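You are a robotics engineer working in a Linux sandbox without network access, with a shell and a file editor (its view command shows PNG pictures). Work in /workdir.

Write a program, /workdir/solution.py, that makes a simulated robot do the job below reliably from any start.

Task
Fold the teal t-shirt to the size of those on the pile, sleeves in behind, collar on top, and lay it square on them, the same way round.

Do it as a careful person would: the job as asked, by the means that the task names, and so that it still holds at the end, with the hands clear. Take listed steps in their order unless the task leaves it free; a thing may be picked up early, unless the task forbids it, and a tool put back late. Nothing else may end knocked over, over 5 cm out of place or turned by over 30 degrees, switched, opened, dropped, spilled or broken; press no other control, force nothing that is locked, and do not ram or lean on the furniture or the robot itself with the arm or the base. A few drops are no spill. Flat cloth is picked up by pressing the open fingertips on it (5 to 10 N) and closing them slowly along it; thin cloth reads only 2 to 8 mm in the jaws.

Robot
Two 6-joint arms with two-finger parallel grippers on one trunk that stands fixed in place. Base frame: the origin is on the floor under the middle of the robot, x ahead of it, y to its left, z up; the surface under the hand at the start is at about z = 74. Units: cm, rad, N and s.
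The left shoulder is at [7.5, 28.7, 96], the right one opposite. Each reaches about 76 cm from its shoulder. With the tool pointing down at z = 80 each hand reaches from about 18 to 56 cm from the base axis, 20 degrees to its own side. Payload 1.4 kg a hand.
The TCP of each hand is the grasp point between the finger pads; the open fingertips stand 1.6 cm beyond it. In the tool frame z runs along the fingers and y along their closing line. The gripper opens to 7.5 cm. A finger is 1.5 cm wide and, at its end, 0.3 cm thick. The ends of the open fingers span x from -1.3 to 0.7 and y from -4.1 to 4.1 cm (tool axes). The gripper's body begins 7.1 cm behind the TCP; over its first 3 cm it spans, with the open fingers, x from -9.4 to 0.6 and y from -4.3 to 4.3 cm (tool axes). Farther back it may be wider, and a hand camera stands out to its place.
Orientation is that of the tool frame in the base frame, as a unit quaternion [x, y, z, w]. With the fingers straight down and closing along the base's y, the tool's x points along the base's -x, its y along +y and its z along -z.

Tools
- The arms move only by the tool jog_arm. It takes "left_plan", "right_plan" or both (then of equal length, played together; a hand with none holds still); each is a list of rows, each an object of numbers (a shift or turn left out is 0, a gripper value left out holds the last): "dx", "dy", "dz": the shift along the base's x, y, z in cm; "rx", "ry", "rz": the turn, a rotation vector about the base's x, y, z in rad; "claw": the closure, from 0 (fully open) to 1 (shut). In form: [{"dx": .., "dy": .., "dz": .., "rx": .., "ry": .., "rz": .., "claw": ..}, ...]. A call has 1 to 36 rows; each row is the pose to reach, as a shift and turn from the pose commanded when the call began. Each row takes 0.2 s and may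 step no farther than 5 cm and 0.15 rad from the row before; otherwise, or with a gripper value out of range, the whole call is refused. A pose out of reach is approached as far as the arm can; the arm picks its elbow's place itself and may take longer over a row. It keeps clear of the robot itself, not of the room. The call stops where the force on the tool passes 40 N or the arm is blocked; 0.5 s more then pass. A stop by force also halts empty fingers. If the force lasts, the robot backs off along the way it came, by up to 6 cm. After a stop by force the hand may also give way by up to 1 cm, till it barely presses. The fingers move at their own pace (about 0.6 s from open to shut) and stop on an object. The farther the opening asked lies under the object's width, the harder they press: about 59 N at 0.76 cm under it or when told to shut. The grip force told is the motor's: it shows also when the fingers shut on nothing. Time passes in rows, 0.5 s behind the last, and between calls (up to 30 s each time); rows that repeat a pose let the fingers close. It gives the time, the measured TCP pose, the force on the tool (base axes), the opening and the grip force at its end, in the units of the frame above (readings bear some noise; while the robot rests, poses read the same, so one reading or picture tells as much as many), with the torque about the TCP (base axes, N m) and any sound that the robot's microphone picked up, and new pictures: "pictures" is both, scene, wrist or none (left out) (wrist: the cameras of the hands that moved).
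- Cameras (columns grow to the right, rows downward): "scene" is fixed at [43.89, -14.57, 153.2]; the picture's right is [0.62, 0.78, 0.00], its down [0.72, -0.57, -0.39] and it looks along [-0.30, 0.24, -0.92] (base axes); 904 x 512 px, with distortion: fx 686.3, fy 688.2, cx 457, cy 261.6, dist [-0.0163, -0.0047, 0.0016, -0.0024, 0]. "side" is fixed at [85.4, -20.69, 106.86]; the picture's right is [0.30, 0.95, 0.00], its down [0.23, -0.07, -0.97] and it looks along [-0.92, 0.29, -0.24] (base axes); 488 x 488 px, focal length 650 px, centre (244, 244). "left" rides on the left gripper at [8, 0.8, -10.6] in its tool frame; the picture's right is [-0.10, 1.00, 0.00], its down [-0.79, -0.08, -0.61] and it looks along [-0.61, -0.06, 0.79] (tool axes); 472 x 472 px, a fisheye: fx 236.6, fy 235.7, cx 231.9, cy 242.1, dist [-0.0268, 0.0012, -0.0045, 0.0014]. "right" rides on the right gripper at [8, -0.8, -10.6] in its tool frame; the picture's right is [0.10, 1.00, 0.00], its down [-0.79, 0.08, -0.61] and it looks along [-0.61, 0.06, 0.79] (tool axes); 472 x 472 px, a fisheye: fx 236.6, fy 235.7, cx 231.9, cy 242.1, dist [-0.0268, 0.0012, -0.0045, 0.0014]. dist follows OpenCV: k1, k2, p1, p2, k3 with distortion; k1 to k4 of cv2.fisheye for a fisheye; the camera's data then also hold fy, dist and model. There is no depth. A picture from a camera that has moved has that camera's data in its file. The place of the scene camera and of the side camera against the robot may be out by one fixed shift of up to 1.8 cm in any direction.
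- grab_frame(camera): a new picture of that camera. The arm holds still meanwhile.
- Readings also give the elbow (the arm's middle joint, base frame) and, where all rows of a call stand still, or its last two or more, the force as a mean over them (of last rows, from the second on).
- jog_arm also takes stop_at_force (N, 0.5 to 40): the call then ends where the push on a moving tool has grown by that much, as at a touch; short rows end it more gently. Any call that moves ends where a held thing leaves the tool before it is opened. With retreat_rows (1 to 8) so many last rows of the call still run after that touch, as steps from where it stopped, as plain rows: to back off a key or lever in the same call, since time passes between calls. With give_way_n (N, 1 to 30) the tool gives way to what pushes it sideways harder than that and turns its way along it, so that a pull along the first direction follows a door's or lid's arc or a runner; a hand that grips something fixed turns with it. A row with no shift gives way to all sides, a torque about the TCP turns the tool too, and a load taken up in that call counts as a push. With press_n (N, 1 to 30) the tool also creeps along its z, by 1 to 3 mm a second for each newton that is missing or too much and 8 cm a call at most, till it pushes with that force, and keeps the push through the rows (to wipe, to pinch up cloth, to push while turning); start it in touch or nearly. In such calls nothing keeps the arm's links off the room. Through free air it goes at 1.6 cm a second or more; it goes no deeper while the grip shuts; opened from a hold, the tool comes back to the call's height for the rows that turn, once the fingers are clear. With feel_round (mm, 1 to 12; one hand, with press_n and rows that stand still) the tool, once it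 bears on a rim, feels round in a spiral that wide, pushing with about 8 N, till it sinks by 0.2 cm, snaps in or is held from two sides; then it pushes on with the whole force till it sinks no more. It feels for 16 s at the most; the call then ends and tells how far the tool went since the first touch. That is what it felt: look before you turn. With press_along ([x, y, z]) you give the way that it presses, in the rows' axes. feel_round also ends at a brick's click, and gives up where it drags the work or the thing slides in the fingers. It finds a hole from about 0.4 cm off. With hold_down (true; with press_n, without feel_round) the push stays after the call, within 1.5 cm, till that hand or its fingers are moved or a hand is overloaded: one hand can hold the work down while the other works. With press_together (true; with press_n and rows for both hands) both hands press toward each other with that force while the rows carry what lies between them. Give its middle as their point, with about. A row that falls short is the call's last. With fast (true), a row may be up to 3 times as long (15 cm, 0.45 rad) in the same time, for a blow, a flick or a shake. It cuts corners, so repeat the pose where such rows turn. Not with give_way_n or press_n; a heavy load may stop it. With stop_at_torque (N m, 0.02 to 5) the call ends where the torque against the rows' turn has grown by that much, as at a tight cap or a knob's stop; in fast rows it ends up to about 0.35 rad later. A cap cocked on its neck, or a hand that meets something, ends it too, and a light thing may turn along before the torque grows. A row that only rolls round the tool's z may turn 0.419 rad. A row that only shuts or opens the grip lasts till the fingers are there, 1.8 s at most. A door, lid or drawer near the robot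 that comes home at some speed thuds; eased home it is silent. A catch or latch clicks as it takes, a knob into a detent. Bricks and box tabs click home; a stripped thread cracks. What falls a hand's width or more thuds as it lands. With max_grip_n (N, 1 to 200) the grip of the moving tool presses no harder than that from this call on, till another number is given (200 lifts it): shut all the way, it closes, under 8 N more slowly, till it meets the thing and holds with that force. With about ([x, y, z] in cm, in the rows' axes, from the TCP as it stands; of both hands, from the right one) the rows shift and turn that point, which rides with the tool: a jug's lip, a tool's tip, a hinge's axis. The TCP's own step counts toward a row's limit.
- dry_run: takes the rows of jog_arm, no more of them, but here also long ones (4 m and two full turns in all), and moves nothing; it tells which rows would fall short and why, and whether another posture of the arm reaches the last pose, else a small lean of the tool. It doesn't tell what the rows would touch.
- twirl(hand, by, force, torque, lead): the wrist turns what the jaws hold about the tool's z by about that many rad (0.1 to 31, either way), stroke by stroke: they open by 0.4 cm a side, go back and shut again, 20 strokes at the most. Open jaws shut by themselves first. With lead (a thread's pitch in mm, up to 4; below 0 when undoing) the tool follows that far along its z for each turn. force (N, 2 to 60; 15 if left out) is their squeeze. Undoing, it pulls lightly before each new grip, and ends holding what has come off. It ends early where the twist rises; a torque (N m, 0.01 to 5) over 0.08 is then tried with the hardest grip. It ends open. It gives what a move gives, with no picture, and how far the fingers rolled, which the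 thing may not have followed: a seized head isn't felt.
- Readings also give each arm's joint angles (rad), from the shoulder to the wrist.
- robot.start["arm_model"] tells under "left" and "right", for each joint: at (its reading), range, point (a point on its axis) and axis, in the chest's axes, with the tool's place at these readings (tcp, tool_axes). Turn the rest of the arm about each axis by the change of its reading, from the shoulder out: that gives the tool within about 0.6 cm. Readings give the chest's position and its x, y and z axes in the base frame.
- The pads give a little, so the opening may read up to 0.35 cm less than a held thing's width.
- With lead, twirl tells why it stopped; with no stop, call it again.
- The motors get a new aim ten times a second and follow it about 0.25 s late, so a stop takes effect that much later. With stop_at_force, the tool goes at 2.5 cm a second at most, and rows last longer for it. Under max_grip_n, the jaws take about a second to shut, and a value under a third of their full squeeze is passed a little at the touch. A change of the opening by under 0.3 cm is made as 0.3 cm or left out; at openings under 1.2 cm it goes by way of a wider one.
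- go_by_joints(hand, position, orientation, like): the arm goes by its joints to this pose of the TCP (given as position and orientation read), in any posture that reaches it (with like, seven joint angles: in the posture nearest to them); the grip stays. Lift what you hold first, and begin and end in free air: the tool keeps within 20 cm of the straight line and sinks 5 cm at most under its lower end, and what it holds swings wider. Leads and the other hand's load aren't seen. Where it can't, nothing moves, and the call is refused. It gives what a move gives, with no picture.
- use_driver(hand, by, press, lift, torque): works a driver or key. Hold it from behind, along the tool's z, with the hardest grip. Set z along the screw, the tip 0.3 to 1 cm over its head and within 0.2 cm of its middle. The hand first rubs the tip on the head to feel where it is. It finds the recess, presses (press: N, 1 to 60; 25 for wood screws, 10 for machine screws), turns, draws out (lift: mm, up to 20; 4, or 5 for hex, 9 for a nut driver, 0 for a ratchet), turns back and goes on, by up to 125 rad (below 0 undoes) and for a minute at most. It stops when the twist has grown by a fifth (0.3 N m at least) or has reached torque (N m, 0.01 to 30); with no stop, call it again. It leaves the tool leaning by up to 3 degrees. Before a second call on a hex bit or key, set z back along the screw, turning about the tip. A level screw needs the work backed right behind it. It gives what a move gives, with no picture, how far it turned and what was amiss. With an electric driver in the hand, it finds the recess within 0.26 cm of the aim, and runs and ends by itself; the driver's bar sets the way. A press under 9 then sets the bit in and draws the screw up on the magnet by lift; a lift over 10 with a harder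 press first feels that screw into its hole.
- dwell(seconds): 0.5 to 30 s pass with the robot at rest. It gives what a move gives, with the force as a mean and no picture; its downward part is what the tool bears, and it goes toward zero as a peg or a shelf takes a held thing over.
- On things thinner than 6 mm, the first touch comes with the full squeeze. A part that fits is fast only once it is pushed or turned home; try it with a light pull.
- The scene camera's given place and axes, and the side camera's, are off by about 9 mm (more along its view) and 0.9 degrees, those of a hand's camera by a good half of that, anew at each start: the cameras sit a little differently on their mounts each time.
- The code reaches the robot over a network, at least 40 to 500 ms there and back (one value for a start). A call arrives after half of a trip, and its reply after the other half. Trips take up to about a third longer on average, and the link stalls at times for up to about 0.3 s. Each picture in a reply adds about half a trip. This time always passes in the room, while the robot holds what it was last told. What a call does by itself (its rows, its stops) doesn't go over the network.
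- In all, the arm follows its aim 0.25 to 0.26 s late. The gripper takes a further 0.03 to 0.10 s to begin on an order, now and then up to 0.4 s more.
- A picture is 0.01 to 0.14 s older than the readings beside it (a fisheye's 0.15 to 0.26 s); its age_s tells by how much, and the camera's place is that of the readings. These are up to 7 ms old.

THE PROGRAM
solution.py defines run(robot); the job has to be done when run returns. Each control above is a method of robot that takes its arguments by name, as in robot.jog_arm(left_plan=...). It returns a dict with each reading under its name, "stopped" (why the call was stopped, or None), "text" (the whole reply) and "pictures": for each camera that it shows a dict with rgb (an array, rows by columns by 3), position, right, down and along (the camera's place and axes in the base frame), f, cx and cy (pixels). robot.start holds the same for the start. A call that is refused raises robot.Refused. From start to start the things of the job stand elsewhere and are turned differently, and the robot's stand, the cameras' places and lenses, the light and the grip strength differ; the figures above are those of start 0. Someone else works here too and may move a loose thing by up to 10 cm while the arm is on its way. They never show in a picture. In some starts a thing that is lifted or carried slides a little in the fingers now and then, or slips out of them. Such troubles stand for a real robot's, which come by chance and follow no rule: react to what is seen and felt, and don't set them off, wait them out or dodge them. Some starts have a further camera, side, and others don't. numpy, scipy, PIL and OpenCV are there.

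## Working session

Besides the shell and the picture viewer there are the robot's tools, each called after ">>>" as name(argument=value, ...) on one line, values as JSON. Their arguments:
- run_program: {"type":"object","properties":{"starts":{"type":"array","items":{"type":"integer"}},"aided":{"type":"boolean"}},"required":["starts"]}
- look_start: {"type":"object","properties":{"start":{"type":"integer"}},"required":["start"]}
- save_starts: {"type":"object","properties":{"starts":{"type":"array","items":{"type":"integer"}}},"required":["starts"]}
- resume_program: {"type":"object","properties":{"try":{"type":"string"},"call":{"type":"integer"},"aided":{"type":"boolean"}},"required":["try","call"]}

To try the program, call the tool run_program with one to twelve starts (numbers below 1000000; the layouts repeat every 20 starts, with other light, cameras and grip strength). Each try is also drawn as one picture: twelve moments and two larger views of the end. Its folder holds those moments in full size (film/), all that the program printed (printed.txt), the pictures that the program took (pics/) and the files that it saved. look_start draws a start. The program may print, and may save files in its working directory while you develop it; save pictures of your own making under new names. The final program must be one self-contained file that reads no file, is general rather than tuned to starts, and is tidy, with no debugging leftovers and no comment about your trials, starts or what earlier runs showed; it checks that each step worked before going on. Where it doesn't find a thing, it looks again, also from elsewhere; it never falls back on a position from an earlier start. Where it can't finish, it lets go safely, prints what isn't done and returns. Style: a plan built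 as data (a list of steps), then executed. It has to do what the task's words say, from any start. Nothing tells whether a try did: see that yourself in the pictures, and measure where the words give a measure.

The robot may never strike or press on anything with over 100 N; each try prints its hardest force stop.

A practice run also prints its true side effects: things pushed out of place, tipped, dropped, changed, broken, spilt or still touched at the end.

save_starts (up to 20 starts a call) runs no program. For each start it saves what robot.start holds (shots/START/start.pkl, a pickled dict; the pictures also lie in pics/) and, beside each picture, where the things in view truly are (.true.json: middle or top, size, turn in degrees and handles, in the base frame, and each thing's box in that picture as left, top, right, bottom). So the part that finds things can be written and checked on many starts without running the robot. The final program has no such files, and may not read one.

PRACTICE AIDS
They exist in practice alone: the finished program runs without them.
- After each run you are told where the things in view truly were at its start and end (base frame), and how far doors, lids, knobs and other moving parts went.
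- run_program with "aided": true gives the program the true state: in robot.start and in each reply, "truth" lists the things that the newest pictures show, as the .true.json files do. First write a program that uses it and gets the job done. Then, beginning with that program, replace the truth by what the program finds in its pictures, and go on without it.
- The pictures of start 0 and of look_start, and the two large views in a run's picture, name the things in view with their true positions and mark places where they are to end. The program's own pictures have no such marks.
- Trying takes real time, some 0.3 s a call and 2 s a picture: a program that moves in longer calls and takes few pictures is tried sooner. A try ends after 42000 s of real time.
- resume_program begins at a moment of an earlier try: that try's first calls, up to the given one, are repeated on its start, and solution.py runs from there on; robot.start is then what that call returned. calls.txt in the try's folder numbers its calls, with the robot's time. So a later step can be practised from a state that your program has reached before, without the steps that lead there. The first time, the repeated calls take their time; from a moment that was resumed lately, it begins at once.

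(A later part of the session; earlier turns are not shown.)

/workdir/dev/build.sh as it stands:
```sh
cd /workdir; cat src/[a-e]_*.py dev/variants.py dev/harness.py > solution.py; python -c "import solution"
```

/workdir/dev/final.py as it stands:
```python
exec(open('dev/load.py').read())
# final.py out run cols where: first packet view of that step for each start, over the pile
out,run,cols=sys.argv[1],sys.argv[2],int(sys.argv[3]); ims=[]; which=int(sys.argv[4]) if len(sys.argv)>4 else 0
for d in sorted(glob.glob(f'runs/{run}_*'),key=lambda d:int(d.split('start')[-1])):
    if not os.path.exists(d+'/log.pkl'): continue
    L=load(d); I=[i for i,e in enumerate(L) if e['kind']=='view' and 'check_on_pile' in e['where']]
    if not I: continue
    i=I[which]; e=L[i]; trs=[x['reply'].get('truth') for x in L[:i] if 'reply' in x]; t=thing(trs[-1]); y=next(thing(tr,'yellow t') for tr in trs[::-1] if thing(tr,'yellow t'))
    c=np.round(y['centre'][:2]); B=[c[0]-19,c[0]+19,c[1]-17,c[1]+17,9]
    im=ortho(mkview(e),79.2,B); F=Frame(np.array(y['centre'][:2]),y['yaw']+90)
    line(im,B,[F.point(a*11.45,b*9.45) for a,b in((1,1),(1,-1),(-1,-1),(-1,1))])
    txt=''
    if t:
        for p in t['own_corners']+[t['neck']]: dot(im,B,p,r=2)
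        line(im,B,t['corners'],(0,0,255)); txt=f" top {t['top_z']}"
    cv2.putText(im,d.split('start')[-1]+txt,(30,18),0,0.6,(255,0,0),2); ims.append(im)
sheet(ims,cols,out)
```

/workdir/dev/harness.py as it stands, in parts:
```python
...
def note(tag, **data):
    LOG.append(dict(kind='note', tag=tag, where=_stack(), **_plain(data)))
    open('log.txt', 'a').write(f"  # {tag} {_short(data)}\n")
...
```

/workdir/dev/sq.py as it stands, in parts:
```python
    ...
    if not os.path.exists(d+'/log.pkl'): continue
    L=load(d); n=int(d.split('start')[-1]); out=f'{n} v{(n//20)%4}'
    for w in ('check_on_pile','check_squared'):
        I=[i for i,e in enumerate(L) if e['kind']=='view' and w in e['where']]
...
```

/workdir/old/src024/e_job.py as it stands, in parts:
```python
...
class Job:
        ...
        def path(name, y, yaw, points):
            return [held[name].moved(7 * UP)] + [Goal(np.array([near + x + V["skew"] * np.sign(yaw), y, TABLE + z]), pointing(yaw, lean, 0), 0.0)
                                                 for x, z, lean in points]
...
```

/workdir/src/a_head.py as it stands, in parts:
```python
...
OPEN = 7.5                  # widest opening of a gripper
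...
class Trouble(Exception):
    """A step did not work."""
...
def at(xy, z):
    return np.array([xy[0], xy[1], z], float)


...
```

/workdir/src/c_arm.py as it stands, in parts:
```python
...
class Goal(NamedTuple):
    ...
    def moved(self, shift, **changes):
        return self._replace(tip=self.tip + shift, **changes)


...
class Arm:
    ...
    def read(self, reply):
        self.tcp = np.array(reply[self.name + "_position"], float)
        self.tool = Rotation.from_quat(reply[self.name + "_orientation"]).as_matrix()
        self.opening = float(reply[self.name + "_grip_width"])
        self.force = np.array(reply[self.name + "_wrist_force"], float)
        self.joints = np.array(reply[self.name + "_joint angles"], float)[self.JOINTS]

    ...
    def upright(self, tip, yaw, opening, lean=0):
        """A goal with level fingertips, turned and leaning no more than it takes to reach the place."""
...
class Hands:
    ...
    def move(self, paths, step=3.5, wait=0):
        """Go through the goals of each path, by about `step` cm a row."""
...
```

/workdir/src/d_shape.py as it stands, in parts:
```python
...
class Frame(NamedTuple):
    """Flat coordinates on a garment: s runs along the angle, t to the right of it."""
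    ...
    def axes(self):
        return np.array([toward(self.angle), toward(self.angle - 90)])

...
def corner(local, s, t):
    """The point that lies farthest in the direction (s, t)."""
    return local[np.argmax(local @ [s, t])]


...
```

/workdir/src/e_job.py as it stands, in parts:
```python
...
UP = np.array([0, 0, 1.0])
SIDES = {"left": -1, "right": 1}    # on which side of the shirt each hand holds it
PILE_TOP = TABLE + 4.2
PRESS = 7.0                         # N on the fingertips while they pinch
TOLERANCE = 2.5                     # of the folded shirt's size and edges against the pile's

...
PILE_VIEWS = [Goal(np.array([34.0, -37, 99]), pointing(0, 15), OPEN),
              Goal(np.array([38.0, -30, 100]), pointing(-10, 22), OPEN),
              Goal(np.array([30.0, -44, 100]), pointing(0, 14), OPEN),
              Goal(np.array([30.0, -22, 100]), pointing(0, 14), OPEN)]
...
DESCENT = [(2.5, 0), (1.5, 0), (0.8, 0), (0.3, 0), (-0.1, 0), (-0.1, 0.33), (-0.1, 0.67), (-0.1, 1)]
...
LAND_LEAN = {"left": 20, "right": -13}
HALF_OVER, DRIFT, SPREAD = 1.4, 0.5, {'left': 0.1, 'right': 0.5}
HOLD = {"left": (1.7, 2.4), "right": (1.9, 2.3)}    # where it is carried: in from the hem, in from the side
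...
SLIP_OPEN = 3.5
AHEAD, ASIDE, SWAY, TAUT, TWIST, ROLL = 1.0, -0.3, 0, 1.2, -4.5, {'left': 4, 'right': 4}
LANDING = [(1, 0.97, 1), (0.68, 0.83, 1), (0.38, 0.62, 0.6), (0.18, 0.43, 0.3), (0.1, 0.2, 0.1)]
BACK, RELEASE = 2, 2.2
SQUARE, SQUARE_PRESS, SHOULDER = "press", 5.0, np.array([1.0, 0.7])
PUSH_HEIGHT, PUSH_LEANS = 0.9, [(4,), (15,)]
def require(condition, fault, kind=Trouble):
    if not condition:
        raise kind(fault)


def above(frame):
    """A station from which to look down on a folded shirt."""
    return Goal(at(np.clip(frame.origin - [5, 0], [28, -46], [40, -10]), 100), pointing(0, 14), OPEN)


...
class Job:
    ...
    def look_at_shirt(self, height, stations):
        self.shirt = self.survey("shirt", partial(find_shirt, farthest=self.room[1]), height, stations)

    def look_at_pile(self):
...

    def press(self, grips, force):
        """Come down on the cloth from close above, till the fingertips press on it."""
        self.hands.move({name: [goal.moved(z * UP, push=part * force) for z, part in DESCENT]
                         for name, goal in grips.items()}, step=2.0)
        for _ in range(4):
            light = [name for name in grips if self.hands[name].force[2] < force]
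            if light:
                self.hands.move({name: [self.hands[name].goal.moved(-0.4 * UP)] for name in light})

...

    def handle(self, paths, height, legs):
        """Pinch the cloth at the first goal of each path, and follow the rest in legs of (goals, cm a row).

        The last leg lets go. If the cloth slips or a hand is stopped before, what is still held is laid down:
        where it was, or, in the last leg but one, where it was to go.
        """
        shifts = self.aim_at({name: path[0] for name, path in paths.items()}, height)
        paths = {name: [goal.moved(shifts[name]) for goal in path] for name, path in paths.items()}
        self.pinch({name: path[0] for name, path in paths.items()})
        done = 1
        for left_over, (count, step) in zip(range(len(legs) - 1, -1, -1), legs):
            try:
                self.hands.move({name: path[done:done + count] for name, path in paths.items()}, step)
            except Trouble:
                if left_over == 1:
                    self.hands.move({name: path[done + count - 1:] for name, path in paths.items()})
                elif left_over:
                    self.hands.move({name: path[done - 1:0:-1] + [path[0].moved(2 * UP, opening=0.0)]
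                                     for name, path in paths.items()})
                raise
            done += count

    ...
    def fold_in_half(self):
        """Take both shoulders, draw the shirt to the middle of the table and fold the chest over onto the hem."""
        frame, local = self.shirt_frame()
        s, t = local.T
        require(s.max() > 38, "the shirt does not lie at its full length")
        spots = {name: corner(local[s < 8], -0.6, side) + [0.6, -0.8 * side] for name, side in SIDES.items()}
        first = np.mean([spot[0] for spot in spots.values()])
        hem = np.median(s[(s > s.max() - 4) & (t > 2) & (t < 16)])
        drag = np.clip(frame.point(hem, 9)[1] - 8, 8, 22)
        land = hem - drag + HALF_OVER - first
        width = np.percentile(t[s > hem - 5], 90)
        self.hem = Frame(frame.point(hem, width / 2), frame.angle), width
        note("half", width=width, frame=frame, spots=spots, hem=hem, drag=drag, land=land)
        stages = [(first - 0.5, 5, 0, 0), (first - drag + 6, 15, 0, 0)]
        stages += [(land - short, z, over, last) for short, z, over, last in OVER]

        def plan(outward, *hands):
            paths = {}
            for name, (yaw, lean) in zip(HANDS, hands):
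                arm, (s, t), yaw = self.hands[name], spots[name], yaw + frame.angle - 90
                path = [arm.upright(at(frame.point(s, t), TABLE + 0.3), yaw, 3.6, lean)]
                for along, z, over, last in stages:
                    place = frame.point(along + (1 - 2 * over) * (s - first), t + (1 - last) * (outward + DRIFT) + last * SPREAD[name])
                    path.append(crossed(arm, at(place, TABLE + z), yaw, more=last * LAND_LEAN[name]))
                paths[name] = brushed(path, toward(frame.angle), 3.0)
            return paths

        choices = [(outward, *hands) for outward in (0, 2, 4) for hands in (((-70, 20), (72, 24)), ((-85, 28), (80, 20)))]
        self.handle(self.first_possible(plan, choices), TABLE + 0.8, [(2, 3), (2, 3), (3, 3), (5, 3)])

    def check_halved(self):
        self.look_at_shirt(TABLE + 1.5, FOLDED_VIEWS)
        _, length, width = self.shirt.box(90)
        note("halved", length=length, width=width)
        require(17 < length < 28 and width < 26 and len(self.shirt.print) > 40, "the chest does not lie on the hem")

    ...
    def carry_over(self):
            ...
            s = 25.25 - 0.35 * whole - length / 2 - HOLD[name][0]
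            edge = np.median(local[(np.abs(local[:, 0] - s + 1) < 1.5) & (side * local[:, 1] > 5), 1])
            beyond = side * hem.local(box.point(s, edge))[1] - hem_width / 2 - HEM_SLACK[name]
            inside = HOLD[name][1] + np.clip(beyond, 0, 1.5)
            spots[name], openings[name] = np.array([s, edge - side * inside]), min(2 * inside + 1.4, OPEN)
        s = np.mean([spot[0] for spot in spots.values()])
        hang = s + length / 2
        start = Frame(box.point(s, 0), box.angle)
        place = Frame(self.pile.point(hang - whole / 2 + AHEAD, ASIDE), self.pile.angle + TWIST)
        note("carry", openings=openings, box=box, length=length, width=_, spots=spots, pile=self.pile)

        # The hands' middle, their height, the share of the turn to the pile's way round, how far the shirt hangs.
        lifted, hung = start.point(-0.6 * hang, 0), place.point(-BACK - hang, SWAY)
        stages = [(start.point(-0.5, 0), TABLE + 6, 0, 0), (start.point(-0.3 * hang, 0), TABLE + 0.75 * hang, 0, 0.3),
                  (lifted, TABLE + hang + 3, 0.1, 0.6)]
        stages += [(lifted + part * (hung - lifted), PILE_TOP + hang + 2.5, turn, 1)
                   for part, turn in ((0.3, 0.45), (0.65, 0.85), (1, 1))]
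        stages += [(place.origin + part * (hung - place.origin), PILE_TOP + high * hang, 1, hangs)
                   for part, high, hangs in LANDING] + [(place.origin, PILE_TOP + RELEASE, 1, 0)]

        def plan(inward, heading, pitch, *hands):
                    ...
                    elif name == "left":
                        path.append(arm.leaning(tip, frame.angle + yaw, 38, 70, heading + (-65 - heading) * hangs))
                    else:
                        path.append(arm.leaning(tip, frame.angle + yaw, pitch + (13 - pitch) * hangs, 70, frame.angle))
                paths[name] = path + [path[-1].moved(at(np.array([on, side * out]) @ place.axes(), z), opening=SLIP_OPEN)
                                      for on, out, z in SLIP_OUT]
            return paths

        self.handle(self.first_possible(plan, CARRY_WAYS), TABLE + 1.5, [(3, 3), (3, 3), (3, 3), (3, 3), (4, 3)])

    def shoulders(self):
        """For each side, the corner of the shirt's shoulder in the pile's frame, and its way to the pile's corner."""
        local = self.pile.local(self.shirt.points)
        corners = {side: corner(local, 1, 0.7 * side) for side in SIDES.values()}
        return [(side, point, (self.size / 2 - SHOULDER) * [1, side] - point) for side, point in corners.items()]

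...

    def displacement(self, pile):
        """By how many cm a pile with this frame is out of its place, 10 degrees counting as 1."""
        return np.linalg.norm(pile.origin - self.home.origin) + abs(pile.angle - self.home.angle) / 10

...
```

```bash
cd /workdir && grep -h -E "# (placed|squared|back)" runs/030_*/log.txt | cut -c1-170 | paste - - - | cut -c1-400; ls -d runs/030_*
```

```text
  # placed {'beneath': [[0.99, -0.54], -2.0], 'excess': [-0.9, 1.31]}	  # squared {'beneath': [[0.96, -0.39], -3.0], 'excess': [-0.64, 1.24], 'ways': [[1.17, -0.56], [-0.73, 0.74]]}	  # back {'off': [-0.67, 1.19], 'turn': 4.32}
  # placed {'beneath': [[0.49, -0.14], -4.0], 'excess': [-0.57, 1.79]}	  # squared {'beneath': [[0.35, -0.3], -1.0], 'excess': [-1.16, 1.32], 'ways': [[0.42, 0.72], [0.44, -0.34]]}	  # back {'off': [1.41, 1.55], 'turn': -0.38}
  # placed {'beneath': [[1.56, -0.47], -11.0], 'excess': [1.23, 3.37]}	  # squared {'beneath': [[1.48, -0.41], -12.0], 'excess': [1.54, 3.47], 'ways': [[1.37, -0.25], [0.98, -0.14]]}	  # back {'off': [-0.16, 0.27], 'turn': 6.09}
  # placed {'beneath': [[0.38, -0.93], -2.0], 'excess': [-1.24, 1.77]}	  # squared {'beneath': [[-0.22, -0.56], -4.0], 'excess': [-1.05, 1.9], 'ways': [[-0.95, -0.68], [-1.31, 0.17]]}	  # placed {'beneath': [[0.51, 0.71], -1.0], 'excess': [-0.66, 1.78]}
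  # squared {'beneath': [[0.54, 0.37], -1.0], 'excess': [-0.63, 1.82], 'ways': [[0.53, -0.26], [0.55, -0.14]]}	  # back {'off': [0.5, 1.5], 'turn': 3.44}	  # placed {'beneath': [[2.07, -0.61], -6.0], 'excess': [1.76, 1.03]}
  # squared {'beneath': [[1.66, -0.61], -2.0], 'excess': [2.57, 1.24], 'ways': [[0.9, -0.11], [-1.41, 0.41]]}	  # back {'off': [-0.47, 1.07], 'turn': 2.01}	  # placed {'beneath': [[2.32, -1.48], -4.0], 'excess': [2.32, 2.07]}
  # squared {'beneath': [[2.34, -1.56], -5.0], 'excess': [2.46, 2.17], 'ways': [[1.52, -0.92], [0.14, 1.46]]}	  # back {'off': [0.17, 0.77], 'turn': 8.86}	  # placed {'beneath': [[0.29, 0.02], -3.0], 'excess': [-1.26, 1.31]}
  # squared {'beneath': [[-0.38, 0.11], -5.0], 'excess': [-0.64, 1.27], 'ways': [[-1.05, -0.28], [-0.47, 1.27]]}	  # back {'off': [0.07, 1.03], 'turn': -3.44}	  # placed {'beneath': [[0.7, 0.94], -6.0], 'excess': [-0.91, 0.45]}
  # squared {'beneath': [[0.55, 0.72], -4.0], 'excess': [-0.73, 0.37], 'ways': [[1.5, 0.91], [0.81, 1.0]]}	  # back {'off': [-0.23, 1.11], 'turn': 2.11}	  # placed {'beneath': [[-0.04, -0.7], 9.0], 'excess': [-2.15, 1.44]}
  # squared {'beneath': [[-0.77, 0.31], 0.0], 'excess': [-2.43, 1.6], 'ways': [[0.12, -0.27], [-1.15, 0.58]]}	  # back {'off': [0.36, 0.88], 'turn': 2.85}	  # placed {'beneath': [[0.67, -0.36], -3.0], 'excess': [-0.63, 0.9]}
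  # squared {'beneath': [[0.63, -0.4], -2.0], 'excess': [-0.74, 1.12], 'ways': [[0.98, -0.83], [0.48, -0.29]]}	  # back {'off': [-0.34, 1.21], 'turn': 5.5}	  # placed {'beneath': [[0.51, 0.22], -1.0], 'excess': [-0.75, 1.27]}
  # squared {'beneath': [[0.35, 0.5], -3.0], 'excess': [-0.72, 1.44], 'ways': [[-0.26, -0.28], [-0.49, 1.64]]}	  # back {'off': [-0.1, 0.28], 'turn': 6.37}	
runs/030_start4647
runs/030_start4663
runs/030_start4692
runs/030_start4705
runs/030_start4720
runs/030_start4741
runs/030_start4764
runs/030_start4788
runs/030_start4810
runs/030_start4834
runs/030_start4856
runs/030_start4877
```

```bash
cd /workdir && mkdir -p old/src030 && cp src/* old/src030/ && python - <<'E'
import re
p='src/e_job.py'; s=open(p).read()
def rep(a,b,n=1):
    global s
    assert s.count(a)>=1,a
    assert n==0 or s.count(a)==n,(a,s.count(a))
    s=s.replace(a,b)
rep("HALF_OVER, DRIFT, SPREAD = 1.4, 0.5, {'left': 0.1, 'right': 0.5}",
    'LAND = {"left": (1.2, 0.6), "right": (0.7, 1.0)}    # of the shoulders: beyond the hem, away from the robot\nDRIFT = 0.5')
rep("land = hem - drag + HALF_OVER - first","land = hem - drag - first")
rep("""                    place = frame.point(along + (1 - 2 * over) * (s - first), t + (1 - last) * (outward + DRIFT) + last * SPREAD[name])
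""","""                    beyond, away = LAND[name]
                    place = frame.point(along + (1 - 2 * over) * (s - first) + over * beyond,
                                        t + (1 - last) * (outward + DRIFT) + last * (away - 0.5))
""")
rep("AHEAD, ASIDE, SWAY, TAUT, TWIST, ROLL = 1.0, -0.3, 0, 1.2, -4.5, {'left': 4, 'right': 4}",
    "AHEAD, ASIDE, TAUT, ROLL = 1.0, -0.3, 1.2, {'left': 0, 'right': 5}\nALL_LAYERS = 0.49")
rep("BACK, RELEASE = 2, 2.2","BACK, RELEASE = 2, 2.6")
rep("""SQUARE, SQUARE_PRESS, SHOULDER = "press", 5.0, np.array([1.0, 0.7])""","SHOULDER, SQUARE_OVER = np.array([1.0, 0.7]), 1.6")
rep("""        place = Frame(self.pile.point(hang - whole / 2 + AHEAD, ASIDE), self.pile.angle + TWIST)
""","""        angle = self.pile.angle
        place = Frame(self.pile.point(hang - whole / 2 + AHEAD, ASIDE + 0.03 * (angle - 14)), angle + 0.18 * (angle - 50))
""")
rep("place.point(-BACK - hang, SWAY)","place.point(-BACK - hang, 0)")
a=s.index("    def press(self, grips, force):"); b=s.index("    def handle(self")
s=s[:a]+'''    def press_and_shut(self, grips):
        """Come down from close above till the open fingertips press on the cloth, and shut them."""
        self.hands.move({name: [goal.moved(z * UP, push=part * PRESS) for z, part in DESCENT]
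                         for name, goal in grips.items()}, step=2.0)
        for _ in range(4):
            light = [name for name in grips if self.hands[name].force[2] < PRESS]
            if light:
                self.hands.move({name: [self.hands[name].goal.moved(-0.4 * UP)] for name in light})
        self.hands.move({name: [self.hands[name].goal._replace(opening=0.0)] for name in grips}, wait=1)
        note("held", widths={name: self.hands[name].opening for name in grips})

    def pinch(self, grips, thickness=0.0):
        """Pinch up the cloth. A hand that holds less than the thickness tries again, opened wider."""
        self.press_and_shut(grips)
        again = {name: goal._replace(opening=min(goal.opening + 1.5, OPEN)) for name, goal in grips.items()
                 if self.hands[name].opening < max(thickness, NOTHING)}
        if again:
            self.hands.move({name: [goal.moved(0.5 * UP, opening=2.5), goal.moved(2.5 * UP, opening=2.5)]
                             for name, goal in again.items()})
            self.press_and_shut(again)
        require(all(self.hands[name].opening > NOTHING for name in grips), "the fingers shut on nothing")

'''+s[b:]
rep("def handle(self, paths, height, legs):","def handle(self, paths, height, legs, thickness=0.0):")
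rep("self.pinch({name: path[0] for name, path in paths.items()})","self.pinch({name: path[0] for name, path in paths.items()}, thickness)")
rep("TABLE + 1.5, [(3, 3), (3, 3), (3, 3), (3, 3), (4, 3)])","TABLE + 1.5, [(3, 3)] * 4 + [(4, 3)], ALL_LAYERS)")
rep("TOLERANCE = 2.5 ","NOTHING = 0.07                      # fingers shut farther than this hold no cloth\nTOLERANCE = 2.5 ")
a=s.index("    def shoulders(self):"); b=s.index("    def displacement(self")
s=s[:a]+'''    def look_on_pile(self):
        """Look at the shirt on the pile, which it hides, and keep in mind how the pile lies under it."""
        self.look_at_shirt(PILE_TOP + 0.9, [above(self.pile)] + PILE_VIEWS)
        box = self.shirt.box(self.pile.angle)[0]
        if np.linalg.norm(box.origin - self.pile.origin) < 15:
            self.beneath = Frame(box.local(self.pile.origin), self.pile.angle - box.angle)
        note("placed", beneath=self.beneath, overhang=self.overhang(), ways=[way for _, _, way in self.shoulders()])

    def overhang(self):
        """By how much the shirt reaches beyond the pile's back and left edges, and its front and right ones."""
        low, high = np.percentile(self.pile.local(self.shirt.points), [4, 96], axis=0)
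        return np.array([-low, high]) - self.size / 2

    def check_on_pile(self):
        self.look_on_pile()
        if not self.beneath:
            self.check_halved()
            self.look_at_pile()
            raise Trouble("the shirt still lies on the table")

    def shoulders(self):
        """For each side, the corner of the shoulder in the pile's frame, and its way out to the pile's corner."""
        local = self.pile.local(self.shirt.points)
        corners = {side: corner(local, 1, 0.7 * side) for side in SIDES.values()}
        return [(side, point, np.clip(self.size / 2 - SHOULDER - point * [1, side], 0, 3.5) * [1, side])
                for side, point in corners.items()]

    def square_shoulders(self):
        """Draw a shoulder that falls short of the pile's corner out to it."""
        for _ in SIDES:
            side, point, way = max(self.shoulders(), key=lambda shoulder: np.linalg.norm(shoulder[2]))
            if np.linalg.norm(way) > SQUARE_OVER:
                note("shoulder", side=side, point=point, way=way)
                shift = at(0.8 * way @ self.pile.axes(), 0)
                tip = at(self.pile.point(*point - [1.6, 1.6 * side]), PILE_TOP + 0.4)
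                grip = self.hands["right"].upright(tip, self.pile.angle, 4.0)
                self.hands.move({"right": [grip.moved(6 * UP)]}, step=4.5)
                self.pinch({"right": grip})
                self.hands.move({"right": [grip.moved(way, opening=0.0)
                                           for way in (2 * UP, shift + 2 * UP, shift + 0.6 * UP)]}, step=1)
                self.hands.move({"right": [grip.moved(shift + z * UP) for z in (0.6, 0.6, 7)]})
                self.look_on_pile()

    def check_squared(self):
        overhang = self.overhang()
        require(np.abs(overhang).max() < TOLERANCE, "the shirt's edges are off the pile's", PastMending)
        require(np.abs(overhang.sum(0)).max() < TOLERANCE, "the shirt has not the pile's size", PastMending)

'''+s[b:]
open(p,'w').write(s)
E
cat > dev/variants.py <<'E'

V = dict(film=())
VARIANTS = [{}, dict(ROLL={'left': -3, 'right': 5}, ALL_LAYERS=0.62)]
E
sh dev/build.sh && python dev/fake.py 4880 2500 | cut -c1-220
```

```text
The shirt lies folded on the pile.
, 9] w=4.0 g=0
  # miss {'right': [-0.42, -0.04, -1.67]}
62 jog_arm square_shoulders/pinch/press_and_shut/move/jog t=120.3 real=5 stop=None | r n=2 p=[45.05, -25.35, 78.47] F=[0, 0, 9] w=0.3 g=0
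  # miss {'right': [-0.37, -0.03, -1.63]}
  # held {'widths': {'right': 0.3}}
63 jog_arm square_shoulders/move/jog t=122.7 real=5 stop=None | r n=8 p=[45.02, -22.81, 80.8] F=[0, 0, 9] w=0.3 g=0
  # miss {'right': [-0.01, 0.01, 0.0]}
64 jog_arm square_shoulders/move/jog t=124.5 real=5 stop=None | r n=5 p=[45.05, -22.8, 87.2] F=[0, 0, 9] w=4.0 g=0
  # miss {'right': [0.02, 0.02, -0.0]}
65 jog_arm square_shoulders/look_on_pile/look_at_shirt/survey/move/jog t=126.7 real=5 stop=None | l n=7 p=[33.0, 36.11, 94.6] F=[0, 0, 9] w=7.5 g=0 | r n=7 p=[32.83, -30.07, 101.57] F=[0, 0, 9] w=7.5 g=0
  # miss {'left': [0.04, 0.01, -0.0], 'right': [0.23, -0.0, 0.01]}
66 grab_frame square_shoulders/look_on_pile/look_at_shirt/survey/view t=127.0 real=5 stop=None
  # placed {'beneath': [[1.01, 0.05], -2.0], 'overhang': [[0.25, -0.96], [-1.84, -0.93]], 'ways': [[2.55, -0.24], [1.74, 1.6]]}
  # shoulder {'side': -1, 'point': [7.28, -8.07], 'way': [2.55, -0.24]}
67 jog_arm square_shoulders/move/jog t=129.0 real=5 stop=None | r n=6 p=[42.38, -22.82, 86.2] F=[0, 0, 9] w=4.0 g=0
  # miss {'right': [-0.03, 0.0, 0.0]}
68 jog_arm square_shoulders/pinch/press_and_shut/move/jog t=131.6 real=5 stop=None | r n=9 p=[42.04, -22.88, 78.62] F=[0, 0, 9] w=4.0 g=0
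  # miss {'right': [-0.37, -0.06, -1.48]}
69 jog_arm square_shoulders/pinch/press_and_shut/move/jog t=132.8 real=5 stop=None | r n=2 p=[42.09, -22.87, 78.65] F=[0, 0, 9] w=0.3 g=0
  # miss {'right': [-0.32, -0.05, -1.45]}
  # held {'widths': {'right': 0.3}}
70 jog_arm square_shoulders/move/jog t=135.0 real=5 stop=None | r n=7 p=[44.38, -22.32, 80.8] F=[0, 0, 9] w=0.3 g=0
  # miss {'right': [-0.01, -0.0, 0.0]}
71 jog_arm square_shoulders/move/jog t=136.8 real=5 stop=None | r n=5 p=[44.41, -22.32, 87.2] F=[0, 0, 9] w=4.0 g=0
  # miss {'right': [0.02, 0.0, -0.0]}
72 jog_arm square_shoulders/look_on_pile/look_at_shirt/survey/move/jog t=139.0 real=5 stop=None | l n=7 p=[33.0, 36.11, 94.6] F=[0, 0, 9] w=7.5 g=0 | r n=7 p=[32.83, -30.07, 101.58] F=[0, 0, 9] w=7.5 g=0
  # miss {'left': [0.04, 0.01, -0.0], 'right': [0.23, -0.0, 0.01]}
73 grab_frame square_shoulders/look_on_pile/look_at_shirt/survey/view t=139.3 real=5 stop=None
  # placed {'beneath': [[0.98, 0.01], -2.0], 'overhang': [[0.24, -1.0], [-1.78, -0.87]], 'ways': [[2.34, -0.53], [2.1, 0.89]]}
```

>>> run_program(starts=[4882,4906,4929,4951,4973,4995,5018,5039,5043,5067,5092,5101], aided=true)

```text
start 4882: the program ran to its end; ended at 142 s after 63 calls; force stops 0; side effects: none; picture: runs/031_start4882/film.png
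truly, at the start (base frame, cm): teal t-shirt middle [46.5, -1.5, 75.2], its own corners (two of the hem, then the upper outer ends) [[50.9, 16.5, 75.1], [46.9, 13.0, 74.2], [59.9, 5.4, 74.8], [49.7, -10.7, 74.6]], the middle of its top edge [50.9, -18.7, 74.2], 47% lying open; folded yellow t-shirt middle [42.2, -40.6, 77.1], turned -84.0 degrees; folded white t-shirt middle [42.2, -39.9, 75.0], turned -87.0 degrees
truly, at the end (base frame, cm): teal t-shirt middle [40.5, -39.0, 79.5], its own corners (two of the hem, then the upper outer ends) [[46.8, -34.1, 79.1], [48.1, -43.8, 79.2], [42.1, -33.3, 79.9], [41.1, -40.2, 79.4]], the middle of its top edge [52.1, -38.5, 78.3], 29% lying open; folded yellow t-shirt middle [41.9, -39.7, 77.1], turned -84.0 degrees; folded white t-shirt middle [42.0, -39.1, 75.0], turned -85.0 degrees
The shirt lies folded on the pile.

start 4906: the program ran to its end; ended at 144 s after 70 calls; force stops 0; side effects: none; picture: runs/031_start4906/film.png
truly, at the start (base frame, cm): teal t-shirt middle [33.9, -9.5, 75.2], its own corners (two of the hem, then the upper outer ends) [[41.1, 7.6, 75.1], [36.7, 4.7, 74.2], [48.3, -4.8, 74.8], [35.5, -19.1, 74.6]], the middle of its top edge [35.5, -27.2, 74.2], 47% lying open; folded yellow t-shirt middle [44.9, -46.7, 77.1], turned -95.0 degrees; folded white t-shirt middle [44.7, -46.8, 75.0], turned -98.0 degrees
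truly, at the end (base frame, cm): teal t-shirt middle [44.2, -45.2, 79.4], its own corners (two of the hem, then the upper outer ends) [[50.3, -41.3, 79.1], [48.2, -51.7, 79.9], [48.9, -41.9, 78.9], [46.0, -46.8, 79.3]], the middle of its top edge [56.4, -49.2, 78.3], 31% lying open; folded yellow t-shirt middle [45.6, -45.6, 77.1], turned -99.0 degrees; folded white t-shirt middle [45.3, -46.1, 75.0], turned -99.0 degrees; wooden cruet stand middle [73.6, -44.0, 75.3], turned 90.0 degrees
The shirt lies folded on the pile.

start 4929: the program ran to its end; ended at 139 s after 70 calls; force stops 0; side effects: none; picture: runs/031_start4929/film.png
truly, at the start (base frame, cm): teal t-shirt middle [42.6, 7.1, 75.2], its own corners (two of the hem, then the upper outer ends) [[46.1, 25.3, 75.1], [42.3, 21.6, 74.2], [55.7, 14.7, 74.8], [46.2, -2.0, 74.6]], the middle of its top edge [47.8, -9.9, 74.2], 47% lying open; folded yellow t-shirt middle [47.8, -35.4, 77.1], turned -77.0 degrees; folded white t-shirt middle [47.7, -34.5, 75.0], turned -79.0 degrees
truly, at the end (base frame, cm): teal t-shirt middle [47.1, -34.6, 79.6], its own corners (two of the hem, then the upper outer ends) [[54.7, -28.0, 79.1], [54.8, -36.5, 79.0], [49.3, -30.8, 78.7], [46.7, -33.7, 79.3]], the middle of its top edge [58.4, -33.8, 78.3], 29% lying open; folded yellow t-shirt middle [47.7, -34.7, 77.1], turned -79.0 degrees; folded white t-shirt middle [47.7, -34.2, 75.0], turned -80.0 degrees; wooden cruet stand middle [73.6, -29.0, 75.3], turned 90.0 degrees
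The shirt lies folded on the pile.

start 4951: the program ran to its end; ended at 136 s after 71 calls; force stops 0; side effects: none; picture: runs/031_start4951/film.png
truly, at the start (base frame, cm): teal t-shirt middle [36.6, -11.9, 75.2], its own corners (two of the hem, then the upper outer ends) [[40.3, 6.3, 75.1], [36.5, 2.6, 74.2], [49.8, -4.5, 74.9], [40.1, -21.0, 74.6]], the middle of its top edge [41.6, -28.9, 74.2], 47% lying open; folded yellow t-shirt middle [50.4, -49.9, 77.1], turned -87.0 degrees; folded white t-shirt middle [50.5, -49.5, 75.0], turned -89.0 degrees
truly, at the end (base frame, cm): teal t-shirt middle [50.2, -47.3, 79.5], its own corners (two of the hem, then the upper outer ends) [[56.9, -41.6, 79.2], [56.6, -50.5, 79.1], [53.7, -42.6, 79.6], [51.1, -47.8, 79.9]], the middle of its top edge [61.7, -47.0, 78.3], 30% lying open; folded yellow t-shirt middle [50.8, -48.4, 77.1], turned -88.0 degrees; folded white t-shirt middle [50.9, -47.9, 75.0], turned -90.0 degrees
The shirt lies folded on the pile.

start 4973: the program ran to its end; ended at 132 s after 65 calls; force stops 0; side effects: none; picture: runs/031_start4973/film.png
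truly, at the start (base frame, cm): teal t-shirt middle [47.9, -3.9, 75.2], its own corners (two of the hem, then the upper outer ends) [[57.4, 12.0, 75.1], [52.6, 9.8, 74.2], [62.8, -1.2, 74.9], [48.2, -13.7, 74.6]], the middle of its top edge [47.0, -21.6, 74.2], 47% lying open; folded yellow t-shirt middle [45.6, -40.3, 77.1], turned -91.0 degrees; folded white t-shirt middle [45.4, -40.1, 75.0], turned -93.0 degrees
truly, at the end (base frame, cm): teal t-shirt middle [45.1, -38.6, 79.6], its own corners (two of the hem, then the upper outer ends) [[54.2, -33.6, 78.9], [51.5, -40.7, 78.9], [39.4, -47.7, 77.6], [46.8, -37.5, 79.1]], the middle of its top edge [57.0, -41.8, 78.3], 30% lying open; folded yellow t-shirt middle [45.8, -38.8, 77.1], turned -93.0 degrees; folded white t-shirt middle [45.7, -38.5, 75.0], turned -91.0 degrees
The shirt lies folded on the pile.

start 4995: the program ran to its end; ended at 140 s after 78 calls; force stops 0; side effects: none; picture: runs/031_start4995/film.png
truly, at the start (base frame, cm): teal t-shirt middle [37.8, 2.6, 75.2], its own corners (two of the hem, then the upper outer ends) [[47.2, 18.6, 75.1], [42.4, 16.4, 74.2], [52.7, 5.3, 74.9], [38.1, -7.2, 74.6]], the middle of its top edge [37.0, -15.1, 74.2], 47% lying open; folded yellow t-shirt middle [40.2, -36.1, 77.1], turned -91.0 degrees; folded white t-shirt middle [40.0, -36.0, 75.0], turned -94.0 degrees
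truly, at the end (base frame, cm): teal t-shirt middle [40.1, -34.2, 79.4], its own corners (two of the hem, then the upper outer ends) [[46.6, -28.8, 79.8], [46.8, -37.9, 79.1], [42.7, -29.9, 80.2], [43.2, -35.4, 79.1]], the middle of its top edge [51.9, -35.3, 78.2], 29% lying open; folded yellow t-shirt middle [40.2, -34.7, 77.1], turned -91.0 degrees; folded white t-shirt middle [40.2, -34.8, 75.0], turned -92.0 degrees
Not done: square the shoulders (the shirt has not the pile's size).

start 5018: the program ran to its end; ended at 158 s after 77 calls; force stops 0; side effects: none; picture: runs/031_start5018/film.png
truly, at the start (base frame, cm): teal t-shirt middle [46.9, 3.5, 75.2], its own corners (two of the hem, then the upper outer ends) [[50.9, 21.6, 75.1], [47.0, 18.0, 74.2], [60.2, 10.7, 74.8], [50.2, -5.7, 74.6]], the middle of its top edge [51.6, -13.6, 74.2], 47% lying open; folded yellow t-shirt middle [41.9, -34.5, 77.1], turned -84.0 degrees; folded white t-shirt middle [41.9, -33.8, 75.0], turned -86.0 degrees
truly, at the end (base frame, cm): teal t-shirt middle [42.2, -34.0, 79.4], its own corners (two of the hem, then the upper outer ends) [[47.2, -27.7, 79.0], [49.1, -38.7, 78.8], [47.0, -29.3, 78.8], [44.1, -33.9, 79.1]], the middle of its top edge [54.4, -33.8, 77.1], 30% lying open; folded yellow t-shirt middle [42.0, -33.1, 77.1], turned -83.0 degrees; folded white t-shirt middle [42.1, -32.4, 75.0], turned -82.0 degrees
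The shirt lies folded on the pile.

start 5039: the program ran to its end; ended at 158 s after 75 calls; force stops 0; side effects: none; picture: runs/031_start5039/film.png
truly, at the start (base frame, cm): teal t-shirt middle [36.5, 5.4, 75.2], its own corners (two of the hem, then the upper outer ends) [[45.9, 21.4, 75.1], [41.1, 19.2, 74.2], [51.4, 8.2, 74.8], [36.9, -4.4, 74.6]], the middle of its top edge [35.7, -12.3, 74.2], 47% lying open; folded yellow t-shirt middle [40.2, -39.7, 77.1], turned -112.0 degrees; folded white t-shirt middle [40.0, -38.9, 75.0], turned -114.0 degrees
truly, at the end (base frame, cm): teal t-shirt middle [41.2, -38.5, 79.5], its own corners (two of the hem, then the upper outer ends) [[49.4, -37.8, 79.1], [43.9, -45.6, 79.1], [46.5, -38.8, 78.6], [43.6, -40.4, 79.4]], the middle of its top edge [52.2, -43.6, 77.0], 30% lying open; folded yellow t-shirt middle [40.8, -39.1, 77.1], turned -117.0 degrees; folded white t-shirt middle [40.5, -38.2, 75.0], turned -117.0 degrees; wooden cruet stand middle [68.6, -34.0, 75.3], turned 90.0 degrees
The shirt lies folded on the pile.

start 5043: the program ran to its end; ended at 153 s after 79 calls; force stops 0; side effects: none; picture: runs/031_start5043/film.png
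truly, at the start (base frame, cm): teal t-shirt middle [42.8, 2.5, 75.2], its own corners (two of the hem, then the upper outer ends) [[45.0, 20.9, 75.1], [41.5, 16.9, 74.2], [55.3, 11.0, 74.8], [47.0, -6.3, 74.6]], the middle of its top edge [49.2, -14.0, 74.2], 46% lying open; folded yellow t-shirt middle [48.0, -37.9, 77.1], turned -122.0 degrees; folded white t-shirt middle [47.8, -37.1, 75.0], turned -124.0 degrees
truly, at the end (base frame, cm): teal t-shirt middle [48.0, -37.4, 78.9], its own corners (two of the hem, then the upper outer ends) [[54.7, -38.5, 79.1], [48.2, -46.1, 79.1], [52.9, -38.6, 78.7], [49.9, -37.3, 78.8]], the middle of its top edge [58.2, -42.0, 75.3], 33% lying open; folded yellow t-shirt middle [47.9, -35.8, 77.1], turned -125.0 degrees; folded white t-shirt middle [47.6, -34.8, 75.0], turned -124.0 degrees; wooden cruet stand middle [73.6, -34.0, 75.3], turned 90.0 degrees
Not done: square the shoulders (the shirt's edges are off the pile's).

start 5067: the program ran to its end; ended at 178 s after 93 calls; force stops 2, the hardest at 47 N; side effects: none; picture: runs/031_start5067/film.png
truly, at the start (base frame, cm): teal t-shirt middle [30.7, -2.2, 75.2], its own corners (two of the hem, then the upper outer ends) [[36.2, 15.5, 75.1], [32.0, 12.3, 74.2], [44.5, 3.9, 74.9], [33.3, -11.6, 74.6]], the middle of its top edge [34.0, -19.6, 74.2], 47% lying open; folded yellow t-shirt middle [32.5, -40.8, 77.1], turned -71.0 degrees; folded white t-shirt middle [32.3, -40.3, 75.0], turned -74.0 degrees; bread basket middle [69.0, 34.0, 76.0], turned 90.0 degrees; wooden cruet stand middle [63.6, -34.0, 75.3], turned 90.0 degrees; checked napkin middle [68.9, -0.5, 75.3], its own corners [[83.1, 14.2, 74.0], [57.3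, 17.0, 74.0], [58.0, -17.0, 74.0], [74.2, -18.6, 74.0]], 65% lying open
truly, at the end (base frame, cm): teal t-shirt middle [29.9, -41.2, 79.6], its own corners (two of the hem, then the upper outer ends) [[21.6, -46.2, 74.3], [35.6, -43.6, 79.0], [32.5, -46.0, 81.4], [29.8, -37.0, 78.2]], the middle of its top edge [44.0, -40.4, 78.3], 32% lying open; folded yellow t-shirt middle [32.4, -39.7, 77.1], turned -73.0 degrees; folded white t-shirt middle [32.3, -39.5, 75.0], turned -75.0 degrees; bread basket middle [69.0, 34.0, 76.0], turned 90.0 degrees
While trying to lay the shirt square on the pile: a move was stopped: stopped in row 3 (right hand): the force on the tool passed its limit at 47 N (the readings are from after the stop) (hand on the robot's body); the commanded pose is now the measured one.
The shirt lies folded on the pile.

start 5092: the program ran to its end; ended at 145 s after 67 calls; force stops 0; side effects: none; picture: runs/031_start5092/film.png
truly, at the start (base frame, cm): teal t-shirt middle [30.5, -2.2, 75.2], its own corners (two of the hem, then the upper outer ends) [[37.9, 14.8, 75.1], [33.4, 12.0, 74.2], [44.9, 2.4, 74.9], [32.0, -11.8, 74.6]], the middle of its top edge [31.9, -19.9, 74.2], 47% lying open; folded yellow t-shirt middle [38.1, -39.6, 77.1], turned -104.0 degrees; folded white t-shirt middle [38.0, -39.4, 75.0], turned -106.0 degrees
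truly, at the end (base frame, cm): teal t-shirt middle [37.5, -38.4, 79.4], its own corners (two of the hem, then the upper outer ends) [[46.9, -36.3, 79.1], [42.6, -44.7, 79.1], [39.0, -36.9, 78.6], [38.3, -38.2, 79.9]], the middle of its top edge [47.8, -43.3, 78.3], 30% lying open; folded yellow t-shirt middle [38.2, -38.7, 77.1], turned -110.0 degrees; folded white t-shirt middle [37.9, -38.5, 75.0], turned -111.0 degrees
The shirt lies folded on the pile.

start 5101: the program ran to its end; ended at 152 s after 70 calls; force stops 0; side effects: none; picture: runs/031_start5101/film.png
truly, at the start (base frame, cm): teal t-shirt middle [35.4, 1.2, 75.2], its own corners (two of the hem, then the upper outer ends) [[38.2, 19.5, 75.1], [34.6, 15.7, 74.2], [48.2, 9.2, 74.9], [39.3, -7.7, 74.6]], the middle of its top edge [41.2, -15.5, 74.2], 47% lying open; folded yellow t-shirt middle [37.7, -45.8, 77.1], turned -79.0 degrees; folded white t-shirt middle [37.7, -44.8, 75.0], turned -81.0 degrees; wooden cruet stand middle [68.6, -39.0, 75.3], turned 90.0 degrees
truly, at the end (base frame, cm): teal t-shirt middle [38.2, -43.9, 79.4], its own corners (two of the hem, then the upper outer ends) [[44.4, -36.5, 79.2], [44.2, -46.2, 79.2], [42.3, -40.1, 78.9], [39.8, -44.2, 79.5]], the middle of its top edge [49.0, -41.6, 77.2], 30% lying open; folded yellow t-shirt middle [37.4, -45.0, 77.1], turned -80.0 degrees; folded white t-shirt middle [37.4, -44.4, 75.0], turned -82.0 degrees
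The shirt lies folded on the pile.
```

```bash
cd /workdir && sed -i "s/for w in ('check_on_pile','check_squared'):/for w in ('check_on_pile','square_shoulders'):/; s/v{(n\/\/20)%4}/v{(n\/\/20)%2}/" dev/sq.py && python dev/sq.py 031; python dev/final.py view/g.jpg 031 4; grep -E "# held" runs/031_*/log.txt | awk -F: '{k=$1; $1=""; a[k]=a[k] $0} END{for(k in a) print k, a[k]}' | sed "s/# held {'widths'//g; s/[{}']//g; s/left/L/g; s/right/R/g; s/  */ /g" | sort
```

```text
4882 v0 | -1.7,-0.3 -1.5,-1.3  0.6,-1.4  1.4,-0.3 nk -1.1,-0.2 h3.9 []
4906 v1 | -0.6, 1.3 -0.9, 0.1 -0.5,-0.8  0.7,-0.2 nk -0.2, 2.0 h4.4 []
4929 v0 | -2.0,-0.7 -1.6, 0.5  2.3, 0.0  1.6, 0.1 nk -0.8, 1.2 h4.2 []
4951 v1 | -1.5,-1.7 -0.5,-1.8  1.5,-0.3  1.0,-0.4 nk -0.7,-1.1 h4.1 []
4973 v0 | -0.4, 0.5  0.2,-2.0  1.4,-1.2  2.4,-1.2 nk -0.2, 2.6 h4.7 []
4995 v1 | -1.5,-0.3 -1.0,-1.2  1.1,-0.1  2.7,-1.2 nk -0.8, 0.1 h3.6 | -0.3, 0.6 -0.5,-0.9  1.5,-0.2  2.7,-1.2 nk  0.2, 0.4 h3.5 [[0.3, 1.8], [0.6, -1.9]]
5018 v0 | -1.3, 0.5 -1.5, 1.0  1.3,-0.0  1.0, 1.2 nk -0.4, 2.1 h4.2 | -0.6, 1.4 -0.0, 1.3  1.6, 0.5  1.4, 2.0 nk  0.6, 2.2 h3.9 [[1.7, 0.0], [0.2, -1.9]]
5039 v1 | -1.4,-1.5 -0.0,-1.5  1.3,-0.9  2.2,-0.7 nk -0.0,-0.6 h4.0 |  0.5,-0.2  0.3,-2.2  2.8,-0.5  2.3,-0.5 nk  0.8,-1.2 h4.7 [[1.6, -0.0]]
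5043 v0 |  1.0, 4.3 -1.9, 4.2  1.3, 2.3  2.9, 1.7 nk  0.5, 5.7 h3.3 |  1.4, 0.8  2.0,-1.0  2.8, 2.4  2.3, 1.6 nk  0.5,-1.0 h3.4 [[0.0, -3.5], [0.0, -2.4]]
5067 v1 | -2.7, 2.3 -2.8,-0.1 -0.5, 0.4 -2.2, 0.7 nk -2.5, 2.6 h6.4 | -1.6, 2.3  0.2,-1.7 -0.5, 0.4 -1.9, 0.6 nk -0.5, 4.1 h5.2 [[1.4, -1.8], [0.8, 1.7]]
5092 v0 | -1.1, 0.4 -1.5, 0.5  1.3, 0.7  1.8,-0.2 nk -0.9, 1.1 h4.0 []
5101 v1 | -2.4,-4.3  1.1,-2.8  2.9,-0.6  3.4,-1.1 nk  0.2,-3.9 h4.5 | -0.5,-2.1  1.4,-1.6  3.0,-0.4  3.4,-1.1 nk  0.7,-1.4 h3.9 [[0.0, 1.8]]
runs/031_start4882/log.txt L 0.3, R 0.42 L 0.23, R 0.27 L 0.34, R 0.3 L 0.72, R 0.72
runs/031_start4906/log.txt L 0.28, R 0.26 L 0.36, R 0.24 L 0.28, R 0.36 L 0.48, R 0.92 L 0.44
runs/031_start4929/log.txt L 0.29, R 0.29 L 0.26, R 0.26 L 0.26, R 0.29 L 0.61, R 1.09
runs/031_start4951/log.txt L 0.29, R 0.29 L 0.26, R 0.26 L 0.22, R 0.29 L 0.58, R 0.83 L 0.77
runs/031_start4973/log.txt L 0.21, R 0.29 L 0.29, R 0.26 L 0.29, R 0.23 L 0.65, R 0.81
runs/031_start4995/log.txt L 0.28, R 0.28 L 0.25, R 0.28 L 0.34, R 0.28 L 0.67, R 0.81 R 0.42 R 0.5
runs/031_start5018/log.txt L 0.28, R 0.28 L 0.31, R 0.25 L 0.39, R 0.34 L 0.62, R 0.9 R 0.59 R 0.5
runs/031_start5039/log.txt L 0.29, R 0.29 L 0.23, R 0.23 L 0.32, R 0.32 L 0.63, R 0.92 R 0.42
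runs/031_start5043/log.txt L 0.29, R 0.31 L 0.24, R 0.24 L 0.33, R 0.33 L 0.81, R 0.88 R 0.4 R 0.44
runs/031_start5067/log.txt L 0.29, R 0.29 L 0.23, R 0.35 L 0.29, R 0.29 L 0.61, R 1.19 L 0.46 R 0.41 R 0.29
runs/031_start5092/log.txt L 0.3, R 0.24 L 0.24, R 0.24 L 0.24, R 0.22 L 0.73, R 1.05
runs/031_start5101/log.txt L 0.28, R 0.32 L 0.32, R 0.49 L 0.28, R 0.35 L 0.66, R 0.84 R 0.49
```

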